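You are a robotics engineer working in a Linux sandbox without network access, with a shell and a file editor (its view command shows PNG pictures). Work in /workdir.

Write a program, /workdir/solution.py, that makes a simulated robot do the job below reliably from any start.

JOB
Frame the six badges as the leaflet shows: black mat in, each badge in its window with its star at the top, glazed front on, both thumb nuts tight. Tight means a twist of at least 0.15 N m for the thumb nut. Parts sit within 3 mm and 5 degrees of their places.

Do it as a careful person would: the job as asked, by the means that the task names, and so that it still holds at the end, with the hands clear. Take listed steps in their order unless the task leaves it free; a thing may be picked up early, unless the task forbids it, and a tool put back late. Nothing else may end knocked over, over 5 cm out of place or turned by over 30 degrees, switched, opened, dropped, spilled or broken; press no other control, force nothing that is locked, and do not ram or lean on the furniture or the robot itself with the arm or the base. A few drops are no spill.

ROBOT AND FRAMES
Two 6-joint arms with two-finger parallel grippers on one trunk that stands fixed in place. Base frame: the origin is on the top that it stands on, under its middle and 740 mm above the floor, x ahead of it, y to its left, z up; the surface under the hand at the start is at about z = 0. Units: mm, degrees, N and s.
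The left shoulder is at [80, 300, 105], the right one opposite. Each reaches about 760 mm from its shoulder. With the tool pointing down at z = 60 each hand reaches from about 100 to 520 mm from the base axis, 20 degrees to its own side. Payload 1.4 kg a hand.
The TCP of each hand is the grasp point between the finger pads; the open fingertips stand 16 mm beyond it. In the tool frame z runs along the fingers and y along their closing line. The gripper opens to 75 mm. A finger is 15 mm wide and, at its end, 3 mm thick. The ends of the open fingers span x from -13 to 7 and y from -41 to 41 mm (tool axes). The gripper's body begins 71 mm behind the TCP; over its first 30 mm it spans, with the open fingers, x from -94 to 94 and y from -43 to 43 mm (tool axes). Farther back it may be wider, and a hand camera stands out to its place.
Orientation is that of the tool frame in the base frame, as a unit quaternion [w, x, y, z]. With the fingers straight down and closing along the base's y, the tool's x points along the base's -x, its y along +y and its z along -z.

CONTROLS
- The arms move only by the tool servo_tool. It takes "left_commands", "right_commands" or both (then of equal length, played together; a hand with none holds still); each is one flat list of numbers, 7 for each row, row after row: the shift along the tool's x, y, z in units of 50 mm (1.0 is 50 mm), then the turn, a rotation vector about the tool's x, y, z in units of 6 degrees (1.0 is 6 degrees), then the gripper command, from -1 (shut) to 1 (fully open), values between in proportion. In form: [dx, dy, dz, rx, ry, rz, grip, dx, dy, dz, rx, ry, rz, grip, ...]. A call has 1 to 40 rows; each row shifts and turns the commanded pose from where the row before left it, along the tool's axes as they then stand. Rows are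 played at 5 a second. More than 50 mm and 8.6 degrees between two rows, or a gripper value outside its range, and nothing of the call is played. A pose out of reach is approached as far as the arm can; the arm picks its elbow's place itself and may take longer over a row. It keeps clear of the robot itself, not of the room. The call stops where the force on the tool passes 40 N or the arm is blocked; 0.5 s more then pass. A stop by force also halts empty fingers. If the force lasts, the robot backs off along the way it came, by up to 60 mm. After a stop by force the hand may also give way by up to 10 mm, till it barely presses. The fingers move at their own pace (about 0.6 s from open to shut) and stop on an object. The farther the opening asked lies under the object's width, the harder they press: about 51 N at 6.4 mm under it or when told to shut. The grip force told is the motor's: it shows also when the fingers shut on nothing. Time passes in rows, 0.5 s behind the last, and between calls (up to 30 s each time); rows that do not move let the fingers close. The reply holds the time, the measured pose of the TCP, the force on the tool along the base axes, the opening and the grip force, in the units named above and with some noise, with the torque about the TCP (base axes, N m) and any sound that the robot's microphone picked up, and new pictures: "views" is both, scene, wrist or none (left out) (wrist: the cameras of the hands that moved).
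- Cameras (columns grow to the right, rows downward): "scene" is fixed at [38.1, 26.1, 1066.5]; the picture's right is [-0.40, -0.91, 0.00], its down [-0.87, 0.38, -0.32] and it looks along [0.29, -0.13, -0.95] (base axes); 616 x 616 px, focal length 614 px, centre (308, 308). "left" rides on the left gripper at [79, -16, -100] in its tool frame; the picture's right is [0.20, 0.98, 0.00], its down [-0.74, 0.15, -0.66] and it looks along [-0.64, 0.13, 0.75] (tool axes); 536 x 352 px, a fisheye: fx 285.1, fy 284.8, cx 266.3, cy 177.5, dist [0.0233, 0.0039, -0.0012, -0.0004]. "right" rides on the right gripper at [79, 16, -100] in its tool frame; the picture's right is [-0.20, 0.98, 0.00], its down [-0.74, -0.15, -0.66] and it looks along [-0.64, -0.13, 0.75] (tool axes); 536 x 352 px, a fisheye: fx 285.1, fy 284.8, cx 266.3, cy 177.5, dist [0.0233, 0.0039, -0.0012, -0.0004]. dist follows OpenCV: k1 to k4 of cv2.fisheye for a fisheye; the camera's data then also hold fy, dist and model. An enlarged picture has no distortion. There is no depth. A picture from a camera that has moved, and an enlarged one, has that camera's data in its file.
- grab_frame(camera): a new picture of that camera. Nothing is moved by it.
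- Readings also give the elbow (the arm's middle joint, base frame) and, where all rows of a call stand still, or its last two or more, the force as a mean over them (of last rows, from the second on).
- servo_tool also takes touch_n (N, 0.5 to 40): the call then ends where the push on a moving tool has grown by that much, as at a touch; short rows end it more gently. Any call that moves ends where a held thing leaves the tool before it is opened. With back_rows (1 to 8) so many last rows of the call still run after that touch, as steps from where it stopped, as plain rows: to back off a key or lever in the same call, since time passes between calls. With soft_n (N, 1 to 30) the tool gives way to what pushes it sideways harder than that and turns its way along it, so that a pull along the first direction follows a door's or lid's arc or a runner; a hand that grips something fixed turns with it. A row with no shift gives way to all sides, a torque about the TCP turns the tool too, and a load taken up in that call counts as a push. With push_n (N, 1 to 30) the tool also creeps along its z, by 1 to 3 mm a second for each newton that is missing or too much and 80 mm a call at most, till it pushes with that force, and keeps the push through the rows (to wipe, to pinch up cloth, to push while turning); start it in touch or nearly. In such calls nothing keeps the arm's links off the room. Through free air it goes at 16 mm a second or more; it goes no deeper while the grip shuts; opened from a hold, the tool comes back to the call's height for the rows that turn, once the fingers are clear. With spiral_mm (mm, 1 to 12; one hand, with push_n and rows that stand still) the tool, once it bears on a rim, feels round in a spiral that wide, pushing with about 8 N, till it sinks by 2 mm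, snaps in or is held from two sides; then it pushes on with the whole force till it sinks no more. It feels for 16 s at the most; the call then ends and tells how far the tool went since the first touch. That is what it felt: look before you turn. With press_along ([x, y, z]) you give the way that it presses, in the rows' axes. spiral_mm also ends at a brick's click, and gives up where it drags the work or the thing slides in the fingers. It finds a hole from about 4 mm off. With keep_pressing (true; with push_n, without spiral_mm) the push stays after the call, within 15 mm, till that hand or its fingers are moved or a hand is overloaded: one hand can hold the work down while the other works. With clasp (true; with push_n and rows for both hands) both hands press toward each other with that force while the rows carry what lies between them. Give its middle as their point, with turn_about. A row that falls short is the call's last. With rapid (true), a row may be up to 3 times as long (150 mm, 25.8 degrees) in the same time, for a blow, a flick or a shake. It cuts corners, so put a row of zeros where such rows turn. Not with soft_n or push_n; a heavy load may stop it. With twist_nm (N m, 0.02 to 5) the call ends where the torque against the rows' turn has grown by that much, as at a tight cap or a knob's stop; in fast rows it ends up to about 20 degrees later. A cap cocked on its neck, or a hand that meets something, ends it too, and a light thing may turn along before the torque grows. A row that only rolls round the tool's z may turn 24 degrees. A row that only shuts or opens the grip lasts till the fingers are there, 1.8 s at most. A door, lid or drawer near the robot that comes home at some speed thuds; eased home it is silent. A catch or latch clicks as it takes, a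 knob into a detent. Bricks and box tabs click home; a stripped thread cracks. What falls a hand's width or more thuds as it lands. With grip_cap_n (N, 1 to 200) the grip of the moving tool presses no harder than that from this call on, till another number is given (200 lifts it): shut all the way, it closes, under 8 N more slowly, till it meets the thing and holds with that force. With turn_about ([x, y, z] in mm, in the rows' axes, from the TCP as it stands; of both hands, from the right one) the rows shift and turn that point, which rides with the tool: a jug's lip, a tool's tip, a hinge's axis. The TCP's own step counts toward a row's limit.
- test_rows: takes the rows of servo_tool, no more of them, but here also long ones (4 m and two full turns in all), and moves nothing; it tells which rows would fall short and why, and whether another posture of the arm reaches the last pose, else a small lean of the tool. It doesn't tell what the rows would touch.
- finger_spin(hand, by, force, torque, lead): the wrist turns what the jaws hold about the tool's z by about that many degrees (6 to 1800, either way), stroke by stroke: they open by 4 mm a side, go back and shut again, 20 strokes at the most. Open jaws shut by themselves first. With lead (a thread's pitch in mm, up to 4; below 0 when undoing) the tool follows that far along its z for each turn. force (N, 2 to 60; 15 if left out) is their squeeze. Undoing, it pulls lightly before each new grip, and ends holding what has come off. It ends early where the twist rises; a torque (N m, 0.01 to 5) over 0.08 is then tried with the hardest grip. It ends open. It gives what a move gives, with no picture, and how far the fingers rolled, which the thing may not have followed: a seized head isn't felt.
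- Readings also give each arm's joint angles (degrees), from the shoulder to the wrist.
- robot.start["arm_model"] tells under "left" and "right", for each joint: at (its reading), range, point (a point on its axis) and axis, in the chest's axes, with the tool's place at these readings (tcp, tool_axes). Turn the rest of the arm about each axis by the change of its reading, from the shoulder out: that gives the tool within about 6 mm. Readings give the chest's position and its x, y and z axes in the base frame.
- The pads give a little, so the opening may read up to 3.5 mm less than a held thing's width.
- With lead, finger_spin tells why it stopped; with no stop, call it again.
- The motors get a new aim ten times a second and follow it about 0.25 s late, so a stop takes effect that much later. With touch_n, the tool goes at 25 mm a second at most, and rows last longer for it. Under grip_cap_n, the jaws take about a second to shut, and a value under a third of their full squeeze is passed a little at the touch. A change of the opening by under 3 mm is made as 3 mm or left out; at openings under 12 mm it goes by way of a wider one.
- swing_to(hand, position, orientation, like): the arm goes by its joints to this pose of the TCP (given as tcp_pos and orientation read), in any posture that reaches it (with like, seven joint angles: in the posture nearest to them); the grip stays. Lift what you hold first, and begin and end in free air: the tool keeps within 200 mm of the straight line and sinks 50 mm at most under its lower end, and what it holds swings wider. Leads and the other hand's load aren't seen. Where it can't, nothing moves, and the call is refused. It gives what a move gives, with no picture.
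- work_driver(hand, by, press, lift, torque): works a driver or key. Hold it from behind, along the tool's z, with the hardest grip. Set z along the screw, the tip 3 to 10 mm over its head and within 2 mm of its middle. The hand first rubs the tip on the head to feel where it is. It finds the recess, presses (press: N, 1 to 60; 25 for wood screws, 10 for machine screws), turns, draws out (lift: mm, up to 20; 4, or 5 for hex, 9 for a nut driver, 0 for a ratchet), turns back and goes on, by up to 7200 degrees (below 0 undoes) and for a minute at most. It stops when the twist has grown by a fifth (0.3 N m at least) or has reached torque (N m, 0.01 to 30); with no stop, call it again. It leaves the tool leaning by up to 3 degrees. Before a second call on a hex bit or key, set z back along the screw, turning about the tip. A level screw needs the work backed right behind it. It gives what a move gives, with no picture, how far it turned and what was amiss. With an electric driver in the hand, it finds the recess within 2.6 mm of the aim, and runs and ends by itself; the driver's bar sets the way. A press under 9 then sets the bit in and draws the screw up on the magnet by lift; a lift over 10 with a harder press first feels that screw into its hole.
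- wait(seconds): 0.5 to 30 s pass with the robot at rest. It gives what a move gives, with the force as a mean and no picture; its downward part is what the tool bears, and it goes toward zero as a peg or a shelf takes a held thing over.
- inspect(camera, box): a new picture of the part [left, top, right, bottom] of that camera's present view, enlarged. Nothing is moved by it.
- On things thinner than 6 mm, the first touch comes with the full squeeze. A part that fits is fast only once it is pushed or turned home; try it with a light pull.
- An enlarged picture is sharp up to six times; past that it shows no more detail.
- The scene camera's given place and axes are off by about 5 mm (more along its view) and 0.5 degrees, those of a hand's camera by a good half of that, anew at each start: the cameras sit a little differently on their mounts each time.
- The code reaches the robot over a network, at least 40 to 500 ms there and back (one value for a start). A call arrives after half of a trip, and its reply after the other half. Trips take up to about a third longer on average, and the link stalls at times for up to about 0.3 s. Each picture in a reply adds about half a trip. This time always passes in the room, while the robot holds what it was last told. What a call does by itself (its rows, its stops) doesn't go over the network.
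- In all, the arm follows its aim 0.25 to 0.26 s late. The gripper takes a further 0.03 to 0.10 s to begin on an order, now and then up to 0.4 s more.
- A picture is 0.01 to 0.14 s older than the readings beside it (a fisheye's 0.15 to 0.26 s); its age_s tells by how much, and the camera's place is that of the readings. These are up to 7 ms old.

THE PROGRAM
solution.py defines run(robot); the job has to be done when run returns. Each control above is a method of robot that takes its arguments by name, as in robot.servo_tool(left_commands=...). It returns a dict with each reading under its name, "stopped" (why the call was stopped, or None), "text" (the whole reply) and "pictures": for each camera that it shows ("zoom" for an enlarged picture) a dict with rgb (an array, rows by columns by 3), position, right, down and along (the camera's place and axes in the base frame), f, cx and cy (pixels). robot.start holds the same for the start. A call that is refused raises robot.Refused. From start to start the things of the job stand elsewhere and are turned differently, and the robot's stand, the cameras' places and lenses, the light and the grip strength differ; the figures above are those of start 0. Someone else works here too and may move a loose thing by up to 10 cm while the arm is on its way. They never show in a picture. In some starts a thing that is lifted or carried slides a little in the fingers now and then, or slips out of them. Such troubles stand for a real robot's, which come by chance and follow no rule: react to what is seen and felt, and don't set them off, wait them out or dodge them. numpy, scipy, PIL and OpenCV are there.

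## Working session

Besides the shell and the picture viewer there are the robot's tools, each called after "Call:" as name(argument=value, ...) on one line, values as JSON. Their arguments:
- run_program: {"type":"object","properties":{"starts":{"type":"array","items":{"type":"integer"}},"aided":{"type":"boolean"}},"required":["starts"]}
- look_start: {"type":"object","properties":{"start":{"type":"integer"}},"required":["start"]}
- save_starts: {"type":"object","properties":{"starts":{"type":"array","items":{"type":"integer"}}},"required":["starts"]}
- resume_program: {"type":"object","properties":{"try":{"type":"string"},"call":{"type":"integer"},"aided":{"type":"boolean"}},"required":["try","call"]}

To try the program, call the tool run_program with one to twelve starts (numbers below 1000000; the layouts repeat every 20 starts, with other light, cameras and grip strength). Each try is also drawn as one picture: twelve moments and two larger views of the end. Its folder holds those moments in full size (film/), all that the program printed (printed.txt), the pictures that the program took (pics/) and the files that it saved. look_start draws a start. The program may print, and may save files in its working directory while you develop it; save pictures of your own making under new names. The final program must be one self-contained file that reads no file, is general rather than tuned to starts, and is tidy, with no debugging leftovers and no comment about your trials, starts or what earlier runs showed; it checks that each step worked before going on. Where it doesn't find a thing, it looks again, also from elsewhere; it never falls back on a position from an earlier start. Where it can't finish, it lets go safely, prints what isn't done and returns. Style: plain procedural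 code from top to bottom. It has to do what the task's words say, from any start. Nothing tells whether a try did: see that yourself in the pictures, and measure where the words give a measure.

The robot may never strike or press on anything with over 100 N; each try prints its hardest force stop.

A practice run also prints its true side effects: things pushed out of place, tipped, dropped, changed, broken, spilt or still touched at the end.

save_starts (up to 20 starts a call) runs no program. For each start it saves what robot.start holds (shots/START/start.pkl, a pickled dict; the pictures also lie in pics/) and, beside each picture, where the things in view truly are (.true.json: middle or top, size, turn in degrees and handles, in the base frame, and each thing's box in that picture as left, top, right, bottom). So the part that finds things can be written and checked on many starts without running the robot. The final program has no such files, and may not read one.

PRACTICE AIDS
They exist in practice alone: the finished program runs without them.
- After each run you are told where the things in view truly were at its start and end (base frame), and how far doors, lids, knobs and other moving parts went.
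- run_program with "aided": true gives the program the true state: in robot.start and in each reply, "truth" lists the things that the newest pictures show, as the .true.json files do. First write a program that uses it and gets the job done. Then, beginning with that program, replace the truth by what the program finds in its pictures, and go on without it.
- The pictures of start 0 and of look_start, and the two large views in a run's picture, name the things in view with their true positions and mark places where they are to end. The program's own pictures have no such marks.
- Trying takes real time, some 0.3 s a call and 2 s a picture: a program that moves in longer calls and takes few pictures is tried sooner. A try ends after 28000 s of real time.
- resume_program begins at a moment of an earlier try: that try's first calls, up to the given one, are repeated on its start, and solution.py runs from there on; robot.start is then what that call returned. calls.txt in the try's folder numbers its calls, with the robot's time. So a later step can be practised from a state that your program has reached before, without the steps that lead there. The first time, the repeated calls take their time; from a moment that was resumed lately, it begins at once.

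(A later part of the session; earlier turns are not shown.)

```bash
cd /workdir && cat dev/hooks.py dev/x2.py dev/x6.py dev/build.sh; ls dev runs; nproc; free -g
```

```text
# ======== development hooks ========
import pickle as _pk, time as _time, os as _os, copy as _copy, types as _types, traceback as _tb
from PIL import Image as _Image
np.set_printoptions(linewidth=220, suppress=True, precision=2)
_D = dict(n=0, calls=0, t0=_time.time(), clock=0, log=open('log.txt', 'w'), depth=0)
def six(T): return np.r_[T[:3, 3], difference(T, levelled(T))[3:5], yaw_of(T)]
def say(*a): print(f"[{_D['calls']:3d} {_D['clock']:4.0f}s]", *a, file=_D['log'], flush=True)
def _wrap_robot(real):
    w = _types.SimpleNamespace(start=real.start, Refused=real.Refused)
    def mk(name):
        def f(**k):
            _D['calls'] += 1
            r = getattr(real, name)(**k)
            _D['clock'] = r.get('clock', _D['clock'])
            if name != 'inspect': _D['last'] = r
            if name not in ('inspect', 'grab_frame') and [l for l in r['text'].split('\n') if l.strip() and not l.startswith(('left', 'right', 'chest', 'clock'))]:
                say('!!', name, {a: b for a, b in k.items() if 'commands' not in a}, '|', r.get('stopped'), '|', [l for l in r['text'].split('\n') if not l.startswith(('left', 'right', 'chest', 'clock'))], 'gaps', r.get('left_finger_gap'), r.get('right_finger_gap'))
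            return r
        return f
    for n in ('servo_tool', 'inspect', 'grab_frame', 'wait', 'finger_spin', 'test_rows', 'swing_to'): setattr(w, n, mk(n))
    return w
_look = look
def look(camera, points):
    p = _look(camera, points); _D['n'] += 1; p['id'] = _D['n']
    _Image.fromarray(p['rgb']).save(f"p{_D['n']:03d}.png")
    meta = {k: v for k, v in p.items() if k not in ('rgb', 'colour', 'free')}
    meta.update(cam=camera, things=dict(things), seats=dict(seats), arm=dict(arms[camera]) if camera in arms else None, tool=tool(camera) if camera in arms else None)
    _pk.dump(meta, open(f"p{_D['n']:03d}.pkl", 'wb')); return p
_fit = fit
def fit(pictures, shape, guess, spread, reach, *a, **k):
    T, q = _fit(pictures, shape, guess, spread, reach, *a, **k)
    with open('fits.pkl', 'ab') as f: _pk.dump(dict(ids=[p['id'] for p in pictures], shape=shape, guess=guess, spread=spread, reach=reach, T=T, q=q, free=[np.packbits(p['free'] > .5) for p in pictures] if q > .4 or reach < 12 and shape not in ('ring', 'nut') else None), f)
    if shape != 'ring' and (q > .4 or reach < 12 and shape != 'nut') and not (shape == 'badge' and reach < 1): say('  fit', [p['id'] for p in pictures], shape, six(T), 'd', difference(T, guess), f'q {q:.2f}')
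    return T, q
def _trace(name):
    f = globals().get(name)
    if f is None: return
    def g(*a, **k):
        short = lambda v: six(v) if isinstance(v, np.ndarray) and v.shape == (4, 4) else '..' if isinstance(v, (list, dict)) or callable(v) else v
        if name in _BEFORE: say('>', name, *map(short, a))
        try: r = f(*a, **k)
        except RuntimeError as e:
            if not hasattr(e, 'told'): e.told = 1; say('XX', name, e)
            raise
        if name == 'spot': say('  spot', a[0]['id'], a[1], r, six(things[a[1]]) if r else '')
        elif name in _AFTER: say(' ', name, *map(short, a), '->', *(map(short, r) if isinstance(r, tuple) else [short(r)]))
        return r
    g.tag = name; globals()[name] = g
_BEFORE = ['start_nut', 'find_box_again', 'survey_badges', 'search', 'calibrate', 'pick_up', 'put_mat', 'put_badge', 'put_front', 'put_nut', 'relay', 'set_down', 'lower']
_AFTER = ['settle', 'adjust', 'choose_grasp', 'misplacement', 'spot']
for _n in set(_BEFORE + _AFTER): _trace(_n)
def force(hand): return np.array(_D['last'][hand + '_ft_force'])
_sink = sink
def sink(hand, height, *a, **k):
    s = tool(hand); r = _sink(hand, height, *a, **k)
    say('  sink', hand, f'{s[2,3]:.1f}->{height:.1f}', 'err', difference(tool(hand), raised(s, height - s[2, 3])), 'F', force(hand)); return r
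_set_gap = set_gap
def set_gap(hand, gap, *a, **k):
    r = _set_gap(hand, gap, *a, **k); say('  gap', hand, gap, '->', arms[hand]['gap'], r[hand + '_gripper_force']); return r
def checkpoint(tag):
    _pk.dump(dict(arms=arms, things=things, seats=seats, start={k: v for k, v in robot.start.items() if k != 'truth'}, calls=_D['calls']), open(f'state_{tag}.pkl', 'wb')); say('== checkpoint', tag, 'real', round(_time.time() - _D['t0']))
def restore(real, tag):
    "after resume_program: takes the state of the try named in /workdir/tmp/resume.txt"
    global robot
    st = _pk.load(open(f"/workdir/runs/{open('/workdir/tmp/resume.txt').read().strip()}/state_{tag}.pkl", 'rb'))
    robot = _wrap_robot(real); robot.start = st['start']; arms.update(st['arms']); [a.setdefault('friction', FRICTION) for a in arms.values()]; things.update(st["things"]); seats.update(st.get("seats", {})); _D['calls'] = st['calls']
    take_readings(robot.wait(seconds=0.5))
def begin(real):
    global robot
    robot = _wrap_robot(real)
    for h in SIDE: set_up_arm(h)
_run, _persist = run, persist
def persist(step, *a):
    r = _persist(step, *a); tag = (a[0] if a else getattr(step,'tag',step.__name__)).replace(' ', '_'); say('STEP', tag, r); checkpoint(tag); return r
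_stroke = stroke
def stroke(hand):
    r = _stroke(hand); say('  stroke', hand, r); return r
_watch_nut = watch_nut
def watch_nut(hand, name):
    r = _watch_nut(hand, name); say('  watch_nut', r, 'F', force(hand)); return r
def run(real):
    try: _run(_wrap_robot(real))
    except Exception: print(_tb.format_exc()[-600:])
def badges_now(hand):
    p = look_over(hand, 'front', place_of('front'), 4); B, q = measure([p], 'front', place_of('front'), (4, 4, 3, 1, 1, 2), 5); B = B @ pose((0, 0, -15)); out = ''
    for n, (x, y) in WINDOWS.items():
        g = B @ pose((x, y, -5)); T, q = _fit([p], 'badge', g, (4, 4, 1, 1, 1, 8), 3); e = difference(inverse(g) @ T, np.eye(4))
        if q > .7: out += f' | {n[0]} {e[0]:4.1f} {e[1]:4.1f} {e[5]:4.1f}'
    say('## badges', out)
def trial(hand, name, aim, release):
    arm = arms[hand]; say('## TRIAL', aim, 'release' if release else 'push')
    goal = lambda off: turned_for(hand, place_of(name) @ pose(off), inverse(arm['in hand']), STROKE_ROLL)
    carry_over(hand, goal((0, 0, 0)), 28, 2.0)
    track_closed_box(hand)
    p = look_over(hand, 'nut', raised(tool(hand) @ arm['in hand'], -5), 14); check_hold(hand, p)
    g = raised(place_of(name), -6); T, q = fit([p], 'stud', g, (2, 2, .05, .1, .1, .1), 2.5)
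    off = (inverse(g) @ T)[:3, 3]; say('## stud', off, q)
    for _ in range(3):
        carry_over(hand, goal(off + (*aim, 0)), 11.5, 0.4)
        e = watch_nut(hand, name) - off; say('## hover', e)
        if np.linalg.norm(e[:2] - aim) < 0.45: break
    badges_now(hand)
    seat = tool(hand)[2, 3] - e[2]
    sink(hand, seat + (8 if release else 3), 1.0)
    say('## sunk', watch_nut(hand, name) - off, 'F', force(hand)); badges_now(hand)
    set_gap(hand, 30); track_closed_box(hand)
    g = raised(place_of(name) @ pose(off), 7); T, q = fit([look_over(hand, 'nut', g, 12)], 'nut', g, (2, 2, 3, 3, 3, .1), 3)
    say('## released', difference(T, raised(g, -7)), q); badges_now(hand)
    set_gap(hand, 0, 25); badges_now(hand)
    s = tool(hand); follow(hand, [solve_leaning(hand, moved(s, (0, 0, .3 * k), (0, 0, .5 * k))) for k in range(1, 4)])
    arm['in hand'] = inverse(tool(hand)) @ T
    sink(hand, tool(hand)[2, 3] + 8, 1.0); sink(hand, tool(hand)[2, 3] + 8, 2.0); say('## lifted', watch_nut(hand, name), 'F', force(hand))
def run(real):
    restore(real, 'g'); name = 'left nut'
    try:
        for h in ('left',):
            park(h); feel_friction(h); say('## friction', arms[h]['friction'])
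        hand = fetch('nut', place_of(name))
        for aim, release in (((0, 0), 1), ((.8, 0), 1), ((0, .8), 1), ((-1.3, 0), 1), ((0, -1.3), 1), ((0, 0), 0), ((.6, 0), 0), ((0, .6), 0)):
            trial(hand, name, np.array(aim), release)
    except Exception: print(_tb.format_exc()[-600:])
#!/bin/bash
# build.sh [experiment.py]: program parts + hooks + experiment -> solution.py
cd /workdir; cat src/[a-z]_*.py dev/hooks.py $1 > solution.py; python3 -m py_compile solution.py && wc -l solution.py
dev:
build.sh
c1.py
c2.py
c3.py
e2.py
e3.py
e4.py
e5.py
e6.py
f1.py
g1.py
g2.py
geo.py
hooks.py
k1.py
k2.py
kin.py
lib0.py
mont.py
off.py
show.py
t1.py
t10.py
t11.py
t12.py
t13.py
t14.py
t2.py
t3.py
t4.py
t5.py
t6.py
t7.py
t8.py
t9.py
x1.py
x2.py
x3.py
x4.py
x5.py
x6.py

runs:
002_start9
003_start0
004_start0
005_start9
006_start0
006_start10
006_start6
007_start0
007_start10
007_start6
008_start0
008_start6
009_start0
009_start12
009_start3
010_start0
010_start12
010_start3
011_start0
011_start1
011_start12
011_start3
012_start0
012_start1
012_start12
012_start3
013_start0
013_start1
014_start0
015_start0
016_start0
017_start0
018_start0
019_start0
020_start0
021_start0
022_start0
023_start20
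023_start21
023_start23
023_start25
023_start27
023_start32
024_start0
024_start20
024_start21
024_start23
024_start25
024_start27
025_start23
2
               total        used        free      shared  buff/cache   available
Mem:               3           0           3           0           0           3
Swap:              0           0           0
```

```bash
cd /workdir && grep -E '##|sink|settle|XX|!!' runs/025_start23/log.txt | cut -c1-220 | head -120
```

```text
[323  720s] ## friction [0.45 0.28 1.15 1.08 1.14 1.07]
[330  731s]   settle left [ 269.21  377.     44.81 -173.68  -46.23 -165.09] 1.0 2 -> [-0.2   0.58  0.41 -0.11 -0.31 -0.1 ]
[332  735s]   settle left [ 268.02  377.24   45.08 -173.55  -46.   -165.15] 1.0 2 -> [ 0.03 -0.49  0.41  0.23 -0.14 -0.16]
[334  737s]   sink left 44.7->31.1 err [ 0.48 -0.1   1.15 -0.   -0.   -0.  ] F [-0.5  0.6  1.3]
[336  741s]   sink left 31.1->45.1 err [ 0.97  0.45  2.22  0.3  -0.54  0.11] F [ 0.7  0.3 -3.7]
[336  741s] ## TRIAL [0 0] release
[339  751s]   settle left [ 325.53  269.44   90.5    50.52 -172.29  -73.65] 2.0 3 12 -> [-0.66  0.41  0.3  -0.1   0.    0.06]
[341  751s] ## stud [-0.7   0.53 -0.  ] 1.0
[346  765s]   settle left [ 323.26  267.29   74.31   49.32 -172.91  -74.08] 0.4 6 12 -> [-0.01 -0.24  0.35  0.11  0.06  0.04]
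[348  765s] ## hover [ 0.65  0.22 11.58]
[354  781s]   settle left [ 322.61  267.31   73.88   49.3  -172.98  -74.09] 0.4 6 12 -> [ 0.14  0.    0.   -0.04  0.12 -0.06]
[356  781s] ## hover [-0.3   0.07 10.87]
[357  781s] ## badges  | y -1.0  1.3 -0.2 | r -0.6  1.1 -1.6 | p -0.5  1.1 -0.3 | b -1.9  1.3  0.2
[358  784s]   sink left 73.9->71.0 err [-0.53 -0.1  -0.32 -0.   -0.    0.  ] F [-0.5 -0.4  1.4]
[360  784s] ## sunk [ 1.49 -0.9   7.82] F [-0.5 -0.4  1.4]
[361  784s] ## badges  | y -0.7  1.1  0.5 | r -1.0  1.1 -0.9 | p -0.2  0.8  0.4 | b -0.7  1.0  0.2
[364  788s] ## released [ 1.72 -0.56  6.3  -0.21  0.48  0.  ] 0.8405797101449275
[365  788s] ## badges  | y -0.7  1.1  0.5 | r -1.0  1.1 -0.9 | p -0.2  0.8  0.4 | b -0.7  1.0  0.2
[367  792s] ## badges  | y -0.7  1.1  0.5 | r -1.0  1.1 -0.9 | p -0.2  0.8  0.3 | b -0.7  1.0  0.2
[369  796s]   sink left 73.6->81.6 err [ 3.8   0.37  1.15  0.14 -0.39  0.09] F [-0.2  0.2 -3.5]
[370  798s]   sink left 82.8->90.8 err [-1.39 -0.38  0.67 -0.   -0.   -0.  ] F [ 0.2  0.6 -3.1]
[372  798s] ## lifted [ 0.69 -0.33 28.62] F [ 0.2  0.6 -3.1]
[372  798s] ## TRIAL [0.8 0. ] release
[374  804s]   settle left [320.69 267.22  90.8  -48.93 172.56 -74.17] 2.0 3 12 -> [-0.49 -0.35  0.43 -0.   -0.17  0.27]
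[376  804s] ## stud [ 0.76  0.28 -0.  ] 1.0
[380  816s]   settle left [322.47 267.58  73.32 -49.29 172.54 -74.06] 0.4 6 12 -> [-0.   -0.1  -0.32  0.   -0.08 -0.19]
[382  816s] ## hover [ 1.13 -0.04 11.66]
[383  816s] ## badges  | y -0.7  1.2  0.5 | r -1.0  1.0 -0.9 | p -0.2  0.8  0.3 | b -0.7  1.0  0.3
[384  820s]   sink left 73.6->70.0 err [-0.83 -0.42  0.57 -0.   -0.   -0.  ] F [0.  0.1 1.3]
[386  820s] ## sunk [ 0.42 -0.14  8.61] F [0.  0.1 1.3]
[387  820s] ## badges  | y -0.7  1.2  0.5 | r -1.0  1.1 -0.9 | p -0.2  0.8  0.3 | b -0.7  1.0  0.2
[390  823s] ## released [ 0.29 -0.3   6.31 -0.06  0.18  0.  ] 0.8405797101449275
[391  823s] ## badges  | y -0.7  1.2  0.5 | r -1.1  1.0 -0.9 | p -0.2  0.8  0.3 | b -0.7  1.0  0.2
[393  828s] ## badges  | y -0.7  1.2  0.5 | r -1.1  1.0 -0.9 | p -0.2  0.8  0.3 | b -0.7  1.0  0.3
[395  832s]   sink left 73.7->81.7 err [ 1.9   0.32  1.19  0.09 -0.07  0.09] F [-0.6  0.6 -3.1]
[396  834s]   sink left 82.9->90.9 err [ 1.11 -0.2   1.4  -0.14 -0.19  0.07] F [ 0.1  0.8 -3.1]
[398  834s] ## lifted [ 2.84  0.48 28.1 ] F [ 0.1  0.8 -3.1]
[398  834s] ## TRIAL [0.  0.8] release
[400  840s]   settle left [320.87 266.99  92.22 -48.73 172.3  -74.21] 2.0 3 12 -> [ 0.3  -0.88  0.84  0.13 -0.37  0.07]
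[402  840s] ## stud [ 0.8   0.49 -0.  ] 1.0
[408  857s]   settle left [321.77 268.45  75.2  -49.66 172.06 -73.9 ] 0.4 6 12 -> [-0.71  0.47  0.93  0.1  -0.16  0.05]
[410  857s] ## hover [ 0.99  0.29 10.62]
[412  863s]   settle left [321.43 268.5   75.16 -49.66 172.03 -73.9 ] 0.4 6 12 -> [-0.03 -0.37 -0.62  0.13 -0.12 -0.03]
[414  863s] ## hover [ 0.02  0.99 12.29]
[415  863s] ## badges  | y -0.7  1.2  0.4 | r -1.1  1.0 -0.9 | p -0.2  0.8  0.3 | b -0.7  0.9  0.2
[416  867s]   sink left 75.8->71.5 err [ 0.58 -1.09  0.54 -0.05 -0.25 -0.16] F [0.3 0.2 1.5]
[418  867s] ## sunk [ 0.7  -2.31  7.65] F [0.3 0.2 1.5]
[419  867s] ## badges  | y -0.9  0.3 -0.2 | r -0.7  0.5  2.0 | p -1.2  0.7  0.4 | b -1.2  1.0 -0.9
[422  870s] ## released [-1.14 -0.59  6.52 -0.21  0.09  0.  ] 0.855072463768116
[423  870s] ## badges  | y -0.9  0.3 -0.1 | r -0.7  0.5  2.0 | p -1.2  0.7  0.5 | b -1.2  1.0 -0.9
[425  874s] ## badges  | y -0.9  0.3  0.0 | r -0.7  0.5  2.0 | p -1.2  0.7  0.4 | b -1.2  1.0 -0.8
[427  879s]   sink left 75.1->83.1 err [ 2.62 -0.08  1.62  0.11 -0.23  0.09] F [ 0.   0.8 -3.3]
[428  881s]   sink left 84.7->92.7 err [0.8  0.09 0.48 0.   0.   0.  ] F [ 0.1  0.2 -2.6]
[430  881s] ## lifted [ 0.88  0.06 29.24] F [ 0.1  0.2 -2.6]
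[430  881s] ## TRIAL [-1.3  0. ] release
[432  887s]   settle left [321.74 268.64  91.97 -49.55 171.32 -73.87] 2.0 3 12 -> [ 0.46 -0.31 -0.46 -0.06 -0.05 -0.02]
[434  887s] ## stud [-0.49  0.32 -0.  ] 1.0
[435  891s]   settle left [320.29 268.85  75.32 -49.58 171.29 -73.86] 0.4 6 12 -> [-0.09 -0.36 -0.47  0.11  0.04  0.08]
[437  891s] ## hover [-0.62  0.15 12.31]
[441  902s]   settle left [319.7  269.03  74.99 -49.66 171.33 -73.83] 0.4 6 12 -> [-0.07  0.23  0.69 -0.02  0.07  0.02]
[443  902s] ## hover [-1.12 -0.12 10.62]
[444  902s] ## badges  | y -0.9  0.4 -0.2 | r -0.7  0.5  2.1 | p -1.2  0.7  0.4 | b -1.2  1.0 -0.9
[445  906s]   sink left 74.3->71.7 err [ 1.47 -0.06  0.17  0.11 -0.23  0.  ] F [0.4 1.9 2.2]
[447  906s] ## sunk [ 0.53 -0.32  8.36] F [0.4 1.9 2.2]
[448  906s] ## badges  | y -0.9  0.3 -0.1 | r -0.8  0.5  2.2 | p -1.1  0.6  0.4 | b -1.3  0.9 -0.8
[451  909s] ## released [ 0.5  -0.31  6.43 -0.04 -0.04 -0.  ] 0.855072463768116
[452  909s] ## badges  | y -0.9  0.3 -0.1 | r -0.8  0.5  2.2 | p -1.1  0.6  0.4 | b -1.3  0.9 -0.8
[454  913s] ## badges  | y -0.9  0.3 -0.2 | r -0.7  0.5  2.1 | p -1.1  0.7  0.4 | b -1.3  0.9 -0.8
[456  918s]   sink left 74.5->82.5 err [ 2.81  0.23  2.26  0.21 -0.46  0.49] F [-0.2  1.6 -2.3]
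[457  920s]   sink left 84.8->92.8 err [0.7  0.08 0.58 0.   0.   0.  ] F [ 0.  -0.2 -3.5]
[459  920s] ## lifted [-0.51  0.37 28.83] F [ 0.  -0.2 -3.5]
[459  920s] ## TRIAL [ 0.  -1.3] release
[461  926s]   settle left [321.78 268.59  92.54 -49.46 171.15 -73.88] 2.0 3 12 -> [-0.04  0.28 -0.35 -0.23  0.21  0.04]
[463  926s] ## stud [ 0.11 -0.11  0.  ] 0.9411764705882353
[467  937s]   settle left [321.69 267.19  75.8  -48.62 171.38 -74.15] 0.4 6 12 -> [ 0.03  0.23  0.35  0.01 -0.41 -0.17]
[469  937s] ## hover [ 0.13 -1.72 11.7 ]
[470  937s] ## badges  | y -0.9  0.4 -0.2 | r -0.8  0.5  2.2 | p -1.1  0.6  0.4 | b -1.3  0.9 -0.8
[471  941s]   sink left 75.5->71.8 err [ 0.19 -0.39  1.71 -0.   -0.   -0.  ] F [ 0.2 -0.5  2.4]
[473  941s] ## sunk [ 0.35 -1.74  9.77] F [ 0.2 -0.5  2.4]
[474  941s] ## badges  | y -0.9  0.4 -0.3 | r -0.8  0.5  2.2 | p -1.1  0.6  0.5 | b -1.3  0.9 -0.8
[477  944s] ## released [-0.07  1.01  8.22  0.28  0.14  0.  ] 0.07692307692307693
[478  944s] ## badges  | y -0.9  0.5 -0.3 | r -0.7  0.6  2.1 | p -1.0  0.7  0.4 | b -1.2  1.0 -0.8
[480  949s] ## badges  | y -0.9  0.5 -0.1 | r -0.7  0.6  2.1 | p -1.0  0.7  0.4 | b -1.2  1.0 -0.8
[482  954s]   sink left 78.2->86.2 err [ 2.8   0.13  0.96  0.07 -0.48 -0.  ] F [ 0.4  0.3 -3.1]
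[483  955s]   sink left 87.1->95.1 err [-0.5  -0.15  0.08 -0.   -0.   -0.  ] F [ 0.2  1.7 -2.5]
```

```bash
cd /workdir && for s in 20 21 23 25 27 32; do echo "=== $s"; grep -E 'STEP|XX|!!' runs/023_start$s/log.txt | cut -c1-200 | head -50; done
```

```text
=== 20
[ 28   85s] STEP get_ready True
[ 54  151s] STEP g True
[ 78  209s] STEP green True
[ 98  254s] STEP yellow True
[120  308s] STEP red True
[139  352s] STEP orange True
[158  397s] STEP purple True
[173  435s] XX settle something is in the way of the right hand
[204  508s] STEP blue True
[214  522s] STEP g True
[264  666s] XX put_front the front could not be picked up
[315  803s] XX put_front the front could not be picked up
[366  942s] XX put_front the front could not be picked up
[417 1079s] XX put_front the front could not be picked up
[468 1218s] XX put_front the front could not be picked up
[519 1358s] XX put_front the front could not be picked up
[570 1497s] XX put_front the front could not be picked up
[621 1636s] XX put_front the front could not be picked up
[621 1636s] STEP g False
=== 21
[ 28   72s] STEP get_ready True
[ 34   90s] XX relay no hand reaches the mat
[ 70  170s] STEP g True
[ 90  213s] STEP green True
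[121  279s] STEP yellow True
[143  326s] STEP red True
[166  376s] STEP orange True
[183  410s] STEP purple True
[196  441s] XX settle something is in the way of the right hand
[231  518s] STEP blue True
[241  532s] STEP g True
[280  619s] STEP g True
[385  916s] !! servo_tool {'twist_nm': 0.3} | stopped in row 25 (left hand): the torque grew by the amount asked; the commanded pose is now the measured one | ['stopped in row 25 (left hand): the torq
[393  935s] !! servo_tool {'twist_nm': 0.3} | stopped in row 8 (left hand): the torque grew by the amount asked; the commanded pose is now the measured one | ['stopped in row 8 (left hand): the torque
[394  937s] STEP left_nut True
[526 1302s] !! servo_tool {'twist_nm': 0.3} | stopped in row 4 (right hand): the torque grew by the amount asked; the commanded pose is now the measured one | ['stopped in row 4 (right hand): the torq
[534 1317s] !! servo_tool {'twist_nm': 0.3} | stopped in row 5 (right hand): the torque grew by the amount asked; the commanded pose is now the measured one | ['stopped in row 5 (right hand): the torq
[535 1318s] STEP right_nut True
=== 23
[ 29   75s] STEP get_ready True
[ 51  133s] XX settle something is in the way of the right hand
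[ 75  193s] XX settle something is in the way of the right hand
[108  269s] STEP g True
[128  311s] STEP green True
[168  400s] STEP yellow True
[187  439s] STEP red True
[206  479s] STEP orange True
[247  574s] STEP purple True
[269  618s] STEP blue True
[278  622s] STEP g True
[314  697s] STEP g True
[418  986s] !! servo_tool {'twist_nm': 0.3} | stopped in row 30 (left hand): the torque grew by the amount asked; the commanded pose is now the measured one | ['stopped in row 30 (left hand): the torq
[426 1005s] !! servo_tool {'twist_nm': 0.3} | stopped in row 5 (left hand): the torque grew by the amount asked; the commanded pose is now the measured one | ['stopped in row 5 (left hand): the torque
[427 1006s] STEP left_nut True
[519 1263s] !! servo_tool {'twist_nm': 0.3} | stopped in row 25 (left hand): the torque grew by the amount asked; the commanded pose is now the measured one | ['stopped in row 25 (left hand): the torq
[526 1278s] !! servo_tool {'twist_nm': 0.3} | stopped in row 4 (left hand): the torque grew by the amount asked; the commanded pose is now the measured one | ['stopped in row 4 (left hand): the torque
[527 1280s] STEP right_nut True
=== 25
[ 29   75s] STEP get_ready True
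[ 69  176s] STEP g True
[ 94  232s] STEP green True
[152  365s] STEP yellow True
[157  377s] XX settle something is in the way of the left hand
[180  424s] STEP red True
[191  452s] !! servo_tool {} | stopped in row 9 (right hand): the held thing left the tool; the commanded pose is now the measured one | ['stopped in row 9 (right hand): the held thing left the tool; 
[191  452s] XX put_badge a move was stopped: stopped in row 9 (right hand): the held thing left the tool; the commanded pose is now the measured one
[295  667s] XX search the orange is nowhere to be seen
[395  878s] XX search the orange is nowhere to be seen
[495 1093s] XX search the orange is nowhere to be seen
[595 1309s] XX search the orange is nowhere to be seen
[695 1524s] XX search the orange is nowhere to be seen
[795 1737s] XX search the orange is nowhere to be seen
[895 1945s] XX search the orange is nowhere to be seen
[895 1945s] STEP orange False
=== 27
[ 29   71s] STEP get_ready True
[ 54  126s] STEP g True
[ 73  164s] STEP green True
[ 94  206s] STEP yellow True
[110  247s] XX settle something is in the way of the right hand
[134  310s] XX settle something is in the way of the right hand
[167  387s] STEP red True
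[182  420s] XX settle something is in the way of the right hand
[213  482s] STEP orange True
[233  522s] STEP purple True
[257  569s] STEP blue True
[328  688s] STEP g True
[359  756s] STEP g True
[466 1038s] !! servo_tool {'twist_nm': 0.3} | stopped in row 24 (left hand): the torque grew by the amount asked; the commanded pose is now the measured one | ['stopped in row 24 (left hand): the torq
[474 1056s] !! servo_tool {'twist_nm': 0.3} | stopped in row 6 (left hand): the torque grew by the amount asked; the commanded pose is now the measured one | ['stopped in row 6 (left hand): the torque
[475 1057s] STEP left_nut True
[620 1414s] !! servo_tool {'twist_nm': 0.3} | stopped in row 28 (right hand): the torque grew by the amount asked; the commanded pose is now the measured one | ['stopped in row 28 (right hand): the to
[628 1432s] !! servo_tool {'twist_nm': 0.3} | stopped in row 4 (right hand): the torque grew by the amount asked; the commanded pose is now the measured one | ['stopped in row 4 (right hand): the torq
[629 1433s] STEP right_nut True
=== 32
[ 28   78s] STEP get_ready True
[ 56  148s] STEP g True
[ 77  196s] STEP green True
[100  250s] STEP yellow True
[135  337s] STEP red True
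[154  382s] STEP orange True
[176  431s] STEP purple True
[200  488s] STEP blue True
[211  506s] STEP g True
[248  594s] STEP g True
[269  639s] XX start_nut the nut has shifted in the hand
[382  965s] !! servo_tool {'twist_nm': 0.3} | stopped in row 26 (left hand): the torque grew by the amount asked; the commanded pose is now the measured one | ['stopped in row 26 (left hand): the torq
[390  984s] !! servo_tool {'twist_nm': 0.3} | stopped in row 3 (left hand): the torque grew by the amount asked; the commanded pose is now the measured one | ['stopped in row 3 (left hand): the torque
[391  986s] STEP left_nut True
[504 1318s] !! servo_tool {'twist_nm': 0.3} | stopped in row 28 (right hand): the torque grew by the amount asked; the commanded pose is now the measured one | ['stopped in row 28 (right hand): the to
[512 1338s] !! servo_tool {'twist_nm': 0.3} | stopped in row 4 (right hand): the torque grew by the amount asked; the commanded pose is now the measured one | ['stopped in row 4 (right hand): the torq
[513 1339s] STEP right_nut True
```

```bash
cd /workdir && grep -l "left the tool" -r runs/*/log.txt runs/*/printed.txt runs/*/calls.txt 2>/dev/null; grep -h "left the tool" runs/*/log.txt | cut -c1-140; sed -n '/pick_up right orange/,/XX put_badge/p' runs/023_start25/log.txt | cut -c1-200; sed -n '/> start_nut/,/XX/p' runs/023_start32/log.txt | head -60 | cut -c1-200
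```

```text
runs/011_start1/log.txt
runs/011_start3/log.txt
runs/012_start0/log.txt
runs/023_start25/log.txt
runs/011_start1/printed.txt
runs/011_start3/printed.txt
runs/012_start0/printed.txt
runs/023_start25/printed.txt
[ 39  103s] !! servo_tool {} | stopped in row 4 (left hand): the held thing left the tool; the commanded pose is now the measured one | ["le
[ 39  103s] XX pick_up a move was stopped: stopped in row 4 (left hand): the held thing left the tool; the commanded pose is now the measure
[ 68  153s] !! servo_tool {} | stopped in row 4 (right hand): the held thing left the tool; the commanded pose is now the measured one | ["r
[ 68  153s] XX pick_up a move was stopped: stopped in row 4 (right hand): the held thing left the tool; the commanded pose is now the measur
[ 41  120s] !! servo_tool {} | stopped in row 9 (right hand): the held thing left the tool; the commanded pose is now the measured one | ['s
[ 41  120s] XX put_mat a move was stopped: stopped in row 9 (right hand): the held thing left the tool; the commanded pose is now the measur
[191  452s] !! servo_tool {} | stopped in row 9 (right hand): the held thing left the tool; the commanded pose is now the measured one | ['s
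[191  452s] XX put_badge a move was stopped: stopped in row 9 (right hand): the held thing left the tool; the commanded pose is now the meas
[180  424s] > pick_up right orange [  0.    -0.    10.3  155.88 -90.   -30.  ]
[181  427s]   gap right 57 -> 56.8 0.0
[184  436s]   spot 59 orange True [ 348.91 -102.88   20.04   -0.53    0.26  -39.42]
[186  442s]   settle right [ 348.96 -102.78   41.04   63.12 -168.11  -69.42] 1.0 2 -> [ 0.76 -0.1   0.94  0.05 -0.37  0.16]
[187  442s]   fit [60] badge [ 348.27 -102.66   20.56   -0.49    0.27  -39.51] d [-0.64  0.22  0.51  0.05  0.01 -0.09] q 0.96
[188  445s]   sink right 40.1->30.9 err [ 0.43  0.62  1.79  0.19 -0.13 -0.  ] F [ 0.2 -1.   1.9]
[189  446s]   gap right 0 -> 42.6 22.0
[190  448s]   sink right 32.2->44.9 err [-0.67 -0.84  1.62 -0.28  0.19 -0.09] F [-0.2 -0.7 -2.5]
[191  452s] !! servo_tool {} | stopped in row 9 (right hand): the held thing left the tool; the commanded pose is now the measured one | ['stopped in row 9 (right hand): the held thing left the tool; 
[191  452s] XX put_badge a move was stopped: stopped in row 9 (right hand): the held thing left the tool; the commanded pose is now the measured one
[252  602s] > start_nut left nut
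[252  602s] > search nut
[254  609s]   fit [70] nut [295.6  357.04  12.67  -0.29   0.31  -0.95] d [ 3.23  6.17 -9.33 -0.3   0.31 -0.95] q 1.00
[254  609s]   fit [70] nut [296.23 275.76  12.91  -0.14   0.36  -2.1 ] d [ 2.46  5.4  -9.09 -0.15  0.35 -2.1 ] q 0.97
[254  609s]   spot 70 nut True [295.6  357.04  12.67  -0.29   0.31  -0.95]
[254  609s]   choose_grasp nut [340.22 160.15  55.1    0.39   0.34   0.83] True -> left [  -0.     -0.      7.    173.87   46.59 -165.  ]
[254  609s] > pick_up left nut [  -0.     -0.      7.    173.87   46.59 -165.  ]
[255  612s]   gap left 40 -> 40.0 0.0
[257  614s]   fit [71] nut [285.07 346.67  23.15   0.36   0.1    0.06] d [-2.53 -0.97 10.48  0.36  0.09  0.05] q 0.93
[257  614s]   spot 71 nut True [285.07 346.67  23.15   0.36   0.1    0.06]
[259  620s]   settle left [ 285.08  346.62   44.15 -174.26  -43.59 -165.95] 1.0 2 -> [ 0.11  0.34  0.03 -0.09 -0.19 -0.13]
[260  620s]   fit [72] nut [284.52 347.53  22.45   0.51   0.01  -0.96] d [-0.54  0.86 -0.69  0.14 -0.08 -0.01] q 0.91
[261  624s]   settle left [ 284.52  347.47   43.45 -174.15  -43.55 -165.96] 1.0 2 -> [ 0.29 -0.42  0.16  0.05 -0.06  0.33]
[262  624s]   fit [73] nut [284.6  347.43  22.56   0.52   0.02  -0.96] d [ 0.07 -0.1   0.11  0.02  0.01  0.  ] q 0.94
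[263  627s]   sink left 43.3->29.6 err [-0.94 -0.18 -0.28 -0.01  0.11  0.13] F [-0.8  0.   2. ]
[264  629s]   gap left 0 -> 22.4 25.1
[265  631s]   sink left 28.3->43.6 err [ 1.25  0.2   3.76  0.21 -0.78  0.  ] F [ 0.7  0.9 -3.1]
[267  639s]   settle left [ 340.19  158.88   82.87  -12.51 -179.    -94.  ] 2.0 3 12 -> [-0.42 -0.41  1.5   0.27  0.09 -0.21]
[268  639s]   fit [74] front [340.16  54.32  38.63   0.62   0.39   0.48] d [-1.5  -0.95 -1.76  0.23  0.06 -0.36] q 0.97
[269  639s] XX start_nut the nut has shifted in the hand
[283  675s] > start_nut left nut
[283  675s]   choose_grasp nut [340.89 161.02  54.86   0.7    0.1    0.84] True -> left [  -0.     -0.      7.    173.87   46.59 -165.  ]
[283  675s] > pick_up left nut [  -0.     -0.      7.    173.87   46.59 -165.  ]
[284  678s]   gap left 40 -> 40.0 0.1
[286  683s]   spot 79 nut False 
[286  683s] > search nut
[287  686s]   gap left 75 -> 75.0 0.0
[289  688s]   fit [80] nut [289.45 268.02  17.27   0.4    0.86   0.15] d [  7.95  -4.53 -14.88   0.4    0.85   0.15] q 0.97
[289  688s]   spot 80 nut True [289.45 268.02  17.27   0.4    0.86   0.15]
[289  688s]   choose_grasp nut [340.89 161.02  54.86   0.7    0.1    0.84] True -> left [ -0.   0.   7. 180.  -0. 180.]
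[289  688s] > pick_up left nut [ -0.   0.   7. 180.  -0. 180.]
[290  691s]   gap left 40 -> 39.8 0.0
[292  693s]   fit [81] nut [285.82 269.54  21.95  -0.03   1.81  -0.  ] d [ 0.17  1.12  4.68 -0.03  1.81 -0.  ] q 0.75
[292  693s]   spot 81 nut True [285.82 269.54  21.95  -0.03   1.81  -0.  ]
[294  700s]   settle left [ 286.04  269.54   42.95  179.94    0.49 -179.85] 1.0 2 -> [ 0.07 -0.01 -0.26 -0.06 -0.14 -0.35]
[295  700s]   fit [82] nut [285.24 269.24  22.3    0.04   1.24   0.14] d [-0.58 -0.3   0.35  0.08 -0.57 -0.02] q 0.91
[296  703s]   sink left 43.2->29.3 err [-0.94 -0.32 -0.36  0.    0.23 -0.  ] F [-0.4  1.7  1.7]
[297  705s]   gap left 0 -> 23.0 20.8
[298  707s]   sink left 28.7->43.3 err [ 2.15 -1.01  3.25  0.01 -0.81 -0.11] F [ 0.9  1.2 -3.4]
[300  714s]   settle left [ 340.99  160.98   83.29  -11.4  -178.72  -93.65] 2.0 3 12 -> [-0.16  0.74  2.26 -0.06  0.05  0.06]
[301  714s]   fit [83] front [340.16  54.    38.79   0.62   0.29   0.47] d [-2.25 -2.21 -0.8  -0.08  0.19 -0.37] q 0.97
[302  714s]   fit [84] nut [341.15 159.89  74.63   0.01   0.7   85.92] d [ 0.1  -0.39  0.03 -0.    0.05  0.  ] q 0.89
[302  714s]   watch_nut [ 1.78  1.05 20.71] F [0.1 1.4 2.2]
[303  719s]   settle left [ 339.36  159.21   72.33  -12.78 -178.75  -94.09] 0.5 6 12 -> [-0.04 -0.24 -1.07 -0.09  0.27 -0.47]
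[304  719s]   fit [85] front [340.3   54.15  38.67   0.71   0.2    0.61] d [ 0.14  0.15 -0.12  0.1  -0.09  0.14] q 0.98
[305  719s]   fit [86] nut [339.41 159.21  66.82  -0.13   0.4   86.02] d [-0.03  0.12 -0.17  0.02  0.03 -0.  ] q 0.87
[305  719s]   watch_nut [ 0.18  0.24 12.84] F [0.1 1.6 1.4]
[306  723s]   sink left 73.4->63.6 err [-0.16 -0.03  2.89 -0.    0.   -0.16] F [-0.1  2.2  6.9]
[307  723s]   fit [87] front [340.18  54.3   38.39   0.72   0.3    0.48] d [-0.12  0.15 -0.28  0.01  0.1  -0.14] q 0.96
[308  723s]   fit [88] nut [339.2  159.34  59.56  -0.07   0.43  85.85] d [-0.04  0.16 -0.31  0.05  0.03 -0.  ] q 0.75
[308  723s]   fit [88] nut [339.2  159.37  59.49   0.09   0.51  85.85] d [-0.04  0.19 -0.38  0.22  0.12 -0.  ] q 0.75
[308  723s]   watch_nut [-0.19  0.23  5.84] F [-0.1  2.2  6.9]
[310  733s]   gap left 44 -> 44.2 0.0
[310  733s]   stroke left None
[312  741s]   fit [89] front [340.32  53.66  40.59   0.38   0.18   0.63] d [ 0.14 -0.64  2.2  -0.34 -0.12  0.15] q 0.97
[313  741s]   fit [90] nut [339.01 158.53  60.99   0.43   0.2    0.63] d [-0.2  -0.03  2.7   0.05  0.02 -0.  ] q 0.75
[315  748s]   settle left [ 339.07  158.55   68.99  -13.2  -179.08  -94.21] 1.5 3 -> [-0.95  0.33 -1.83  0.07  0.3   0.16]
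[316  750s]   gap left 0 -> 22.7 36.8
[318  759s]   gap left 44 -> 43.7 0.0
[318  759s]   stroke left None
```

```bash
cd /workdir && cat dev/off.py dev/show.py; python3 - <<'E'
import pickle, numpy as np
s=pickle.load(open('shots/0/start.pkl','rb'))
m=s['arm_model']['left']
for k,v in m.items(): print(k,np.round(v,2).tolist() if not isinstance(v,(str,dict)) else v)
E
```

```text
"offline helpers: loads the program's parts"
import sys,os,glob,pickle,types,json,time
import numpy as np, cv2
from PIL import Image
np.set_printoptions(linewidth=200,suppress=True,precision=2)
M=types.ModuleType('M')
for f in sorted(glob.glob('/workdir/src/[a-z]_*.py')): exec(compile(open(f).read(),f,'exec'),M.__dict__)
globals().update({k:v for k,v in M.__dict__.items() if not k.startswith('__') and k!='robot'})
def fake(start):
    M.robot=types.SimpleNamespace(start=pickle.load(open(f'/workdir/shots/{start%20}/start.pkl','rb')))
    for h in('left','right'): M.set_up_arm(h)
def oldlog(run):
    "pictures of the early experiments"
    out={}; fake(int(run.split('start')[1]))
    for e in pickle.load(open(run+'/log.pkl','rb')):
        p=dict(e['pic']); p['rgb']=np.array(Image.open(f"{run}/{e['name']}.png").convert('RGB'))
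        if 'dist' in p: continue
        p['pose']=camera_pose(p); p['free']=np.pad(np.ones(np.array(p['rgb'].shape[:2])-8,np.float32),4)
        p['colour']=cv2.GaussianBlur(p['rgb'].astype(np.float32),(0,0),.7); p['cam']=h=e['cam']
        if h!='scene':
            p['gap']=e['read'][h+'_finger_gap']; p['tool']=p['pose']@inverse(arms[h]['mount']); cover(p,p['tool'],gripper_solids(p['gap']))
            p['joints']=unchain(h,p['tool'],np.array(e['read'][h+'_joint angles'])[JOINTS])
        out[e['name']]=p
    return out
def draw(p,items=(),scale=1,mask=True,label=None):
    im=cv2.resize(p['rgb'],None,fx=scale,fy=scale,interpolation=cv2.INTER_CUBIC)
    if mask:
        m=cv2.resize(p['free'],None,fx=scale,fy=scale,interpolation=cv2.INTER_NEAREST).astype(np.uint8)
        im[cv2.morphologyEx(m,cv2.MORPH_GRADIENT,np.ones((2,2),np.uint8))>0]=(0,255,255)
    for it in items:
        shape,T=it[:2]; col=it[2] if len(it)>2 else (0,255,0)
        e=outline(shape,carry(inverse(T),p['pose'][:3,3])); u,d=project(p,carry(T,e[:,:3]))
        for a in (u+.5)*scale-.5:
            if np.abs(a).max()<1e4: cv2.circle(im,(int(round(a[0])),int(round(a[1]))),1,col,-1)
    if label: cv2.putText(im,label,(4,16),0,.5,(0,0,0),3); cv2.putText(im,label,(4,16),0,.5,(255,255,255),1)
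    return im
def sheet(ims,cols=3,out='/workdir/tmp/a.png',width=1620):
    w=max(i.shape[1] for i in ims); h=max(i.shape[0] for i in ims); rows=(len(ims)+cols-1)//cols
    m=np.zeros((h*rows,w*cols,3),np.uint8)
    for k,i in enumerate(ims): m[(k//cols)*h:(k//cols)*h+i.shape[0],(k%cols)*w:(k%cols)*w+i.shape[1]]=i
    if m.shape[1]>width: m=cv2.resize(m,None,fx=width/m.shape[1],fy=width/m.shape[1],interpolation=cv2.INTER_AREA)
    Image.fromarray(m).save(out)
def six(T): return np.r_[T[:3,3],difference(T,levelled(T))[3:5],yaw_of(T)]
def bundle(views,shape,model,x0,reach=1.0):
    "views: (picture, pose); model(x, eye) -> edges. Fits the shape's parameters with all poses free."
    x=np.array(x0,float); Ts=[T for _,T in views]
    for it in range(4):
        A=[];b=[];res=[]
        for i,(p,_) in enumerate(views):
            T=Ts[i]; eye=carry(inverse(T),p['pose'][:3,3]); e=model(x,eye)
            pl,n,sh,c=find_edges(p,marking(p['colour'],shape),carry(T,e[:,:3]),e[:,3:]@T[:3,:3].T,reach if it<2 else reach/2); ok=sh&(c>.1)
            f=lambda d,x:((project(p,carry(moved(T,d[:3],d[3:]),model(x,eye)[ok,:3]))[0]-pl[ok])*n[ok]).sum(1)
            d=least_squares(lambda d:np.r_[f(d,x),d*.05],np.zeros(6),loss='cauchy',f_scale=.4).x; r=f(d,x); w=1/np.sqrt(1+(r/.4)**2)
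            Jd=np.array([(f(d+k*1e-3,x)-r)/1e-3 for k in np.eye(6)]).T*w[:,None]; Jx=np.array([(f(d,x+k*1e-3)-r)/1e-3 for k in np.eye(len(x))]).T*w[:,None]
            Jx=Jx-Jd@np.linalg.solve(Jd.T@Jd+.0025*np.eye(6),Jd.T@Jx); A.append(Jx); b.append(r*w); res.append(r); Ts[i]=moved(T,d[:3],d[3:])
        A=np.vstack(A); b=np.concatenate(b); H=A.T@A+1e-2*np.eye(len(x)); x=x-np.linalg.solve(H,A.T@b)
        print(x,'+-',np.sqrt(np.diag(np.linalg.inv(H)))*.5,'med res',np.median(np.abs(np.concatenate(res))).round(3))
    return x,Ts
def rundir(r):
    r=str(r); return r if os.path.isdir(r) else sorted(glob.glob(f'/workdir/runs/{r}*' if '_' not in r else '/workdir/runs/'+r.replace('_','_start') if 'start' not in r else '/workdir/runs/'+r))[-1]
def pic(r,i):
    d=rundir(r); p=pickle.load(open(f'{d}/p{i:03d}.pkl','rb')); p['rgb']=np.array(Image.open(f'{d}/p{i:03d}.png').convert('RGB'))
    p['free']=np.pad(np.ones(np.array(p['rgb'].shape[:2])-8,np.float32),4); p['colour']=cv2.GaussianBlur(p['rgb'].astype(np.float32),(0,0),.7)
    seats.update(p.get('seats',{}))
    if p['arm']: cover(p,p['tool'],gripper_solids(p['arm']['gap']))
    return p
def fits(r):
    out=[]
    with open(rundir(r)+'/fits.pkl','rb') as f:
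        while True:
            try: out.append(pickle.load(f))
            except EOFError: return out
def fitpics(r,F):
    P=[pic(r,i) for i in F['ids']]
    for p,m in zip(P,F['free'] or []): p['free']=np.unpackbits(m).reshape(p['free'].shape).astype(np.float32)
    return P
"show.py COLS RUN ids... [RUN ids...]: pictures with their last fits"
from off import *
ims=[]
for a in sys.argv[2:]:
    if '_' in a: r=a; FF=fits(r); continue
    for i in (range(int(a.split('-')[0]),int(a.split('-')[1])+1) if '-' in a else [int(a)]):
        p=pic(r,i); F=[f for f in FF if i in f['ids'] and f['shape']!='ring' and f['free'] is not None]
        if F: p=fitpics(r,F[-1])[F[-1]['ids'].index(i)]
        ims.append(draw(p,[(f['shape'],f['T'],(0,255,0) if f['q']>.55 else (255,0,0)) for f in F],label=f"{r} #{i} {p['cam']} "+' '.join(f"{f['shape']} {f['q']:.2f}" for f in F[:3])))
sheet(ims,int(sys.argv[1]))
at [0.54, 24.72, 0.0, 76.62, 78.73, 88.97, 0.95]
range [[-148.0, 173.0], [-88.0, 118.0], [0.0, 0.0], [2.0, 175.0], [-88.0, 88.0], [2.0, 178.0], [-118.0, 118.0]]
point [[60.0, 300.0, -40.9], [80.0, 299.8, 0.0], [80.0, 299.8, 0.0], [190.4, 298.8, 239.8], [442.4, 296.4, 250.5], [481.8, 296.0, 176.4], [442.3, 295.8, 141.2]]
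axis [[0.0, 0.0, -1.0], [0.01, 1.0, 0.0], [0.0, 0.0, 0.0], [0.01, 1.0, 0.0], [0.01, 1.0, 0.0], [1.0, -0.01, -0.0], [0.0, 0.02, 1.0]]Traceback (most recent call last):
  File "<stdin>", line 4, in <module>
    return _wrapfunc(a, 'round', decimals=decimals, out=out)
    return _wrapit(obj, method, *args, **kwds)
    result = getattr(arr, method)(*args, **kwds)
numpy._core._exceptions._UFuncOutputCastingError: Cannot cast ufunc 'multiply' output from dtype('float64') to dtype('bool') with casting rule 'same_kind'
```

```bash
cd /workdir/dev && python3 show.py 3 023_32 73 75-79 && python3 - <<'E'
from off import *
for s in (0,1,3):
    t=json.load(open(sorted(glob.glob(f'/workdir/shots/{s}/pics/*scene*.true.json'))[0]))
    if s==0:
        for k in (t if isinstance(t,list) else t.get('things',t)): print(k)
E
```

```text
{'name': 'window mat', 'centre': [459.0, -252.0, 21.0], 'size': [188.0, 128.0, 3.0], 'yaw': -90.0, 'tilt': 0, 'foot_top_z': [19.0, 22.0], 'box': [289, 192, 407, 280]}
{'name': 'glazed front', 'centre': [439.0, 268.0, 27.0], 'size': [230.0, 170.0, 15.0], 'yaw': -90.0, 'tilt': 0, 'foot_top_z': [19.0, 34.0], 'box': [19, 283, 164, 424]}
{'name': 'red souvenir badge', 'centre': [275.0, -252.0, 20.0], 'size': [44.0, 44.0, 8.0], 'yaw': -55.0, 'tilt': 0, 'foot_top_z': [16.0, 24.0], 'box': [381, 305, 406, 330]}
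{'name': 'yellow souvenir badge', 'centre': [345.0, -322.0, 20.0], 'size': [44.0, 44.0, 8.0], 'yaw': -140.0, 'tilt': 0, 'foot_top_z': [16.0, 24.0], 'box': [398, 258, 423, 281]}
{'name': 'green souvenir badge', 'centre': [275.0, -182.0, 20.0], 'size': [44.0, 44.0, 8.0], 'yaw': -70.0, 'tilt': 0, 'foot_top_z': [16.0, 24.0], 'box': [346, 321, 371, 345]}
{'name': 'blue souvenir badge', 'centre': [345.0, -182.0, 20.0], 'size': [44.0, 44.0, 8.0], 'yaw': -115.0, 'tilt': 0, 'foot_top_z': [16.0, 24.0], 'box': [329, 287, 354, 311]}
{'name': 'purple souvenir badge', 'centre': [275.0, -322.0, 20.0], 'size': [44.0, 44.0, 8.0], 'yaw': -30.0, 'tilt': 0, 'foot_top_z': [16.0, 24.0], 'box': [416, 290, 441, 314]}
{'name': 'orange souvenir badge', 'centre': [345.0, -252.0, 20.0], 'size': [44.0, 44.0, 8.0], 'yaw': -130.0, 'tilt': 0, 'foot_top_z': [16.0, 24.0], 'box': [364, 272, 388, 296]}
{'name': 'thumb nut', 'centre': [292.0, 225.0, 16.0], 'size': [24.0, 23.0, 14.0], 'yaw': -90.0, 'tilt': 0, 'foot_top_z': [9.0, 23.0], 'box': [129, 412, 144, 427]}
{'name': 'thumb nut', 'centre': [292.0, 305.0, 16.0], 'size': [24.0, 23.0, 14.0], 'yaw': -90.0, 'tilt': 0, 'foot_top_z': [9.0, 23.0], 'box': [83, 431, 99, 446]}
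{'name': 'badge frame work board', 'centre': [387.0, 10.0, 10.0], 'size': [760.0, 300.0, 19.0], 'yaw': -90.0, 'tilt': 0, 'foot_top_z': [0.0, 19.0], 'box': [33, 195, 460, 482]}
{'name': 'shadow box', 'centre': [342.0, 10.0, 30.0], 'size': [230.0, 170.0, 41.0], 'yaw': -90.0, 'tilt': 0, 'foot_top_z': [9.0, 50.0], 'box': [164, 275, 323, 414]}
{'name': 'badge frame leaflet', 'centre': [647.0, 21.0, 133.0], 'size': [420.0, 193.0, 265.0], 'yaw': -89.0, 'tilt': 0, 'foot_top_z': [0.0, 265.0], 'box': [0, 51, 299, 293]}
```

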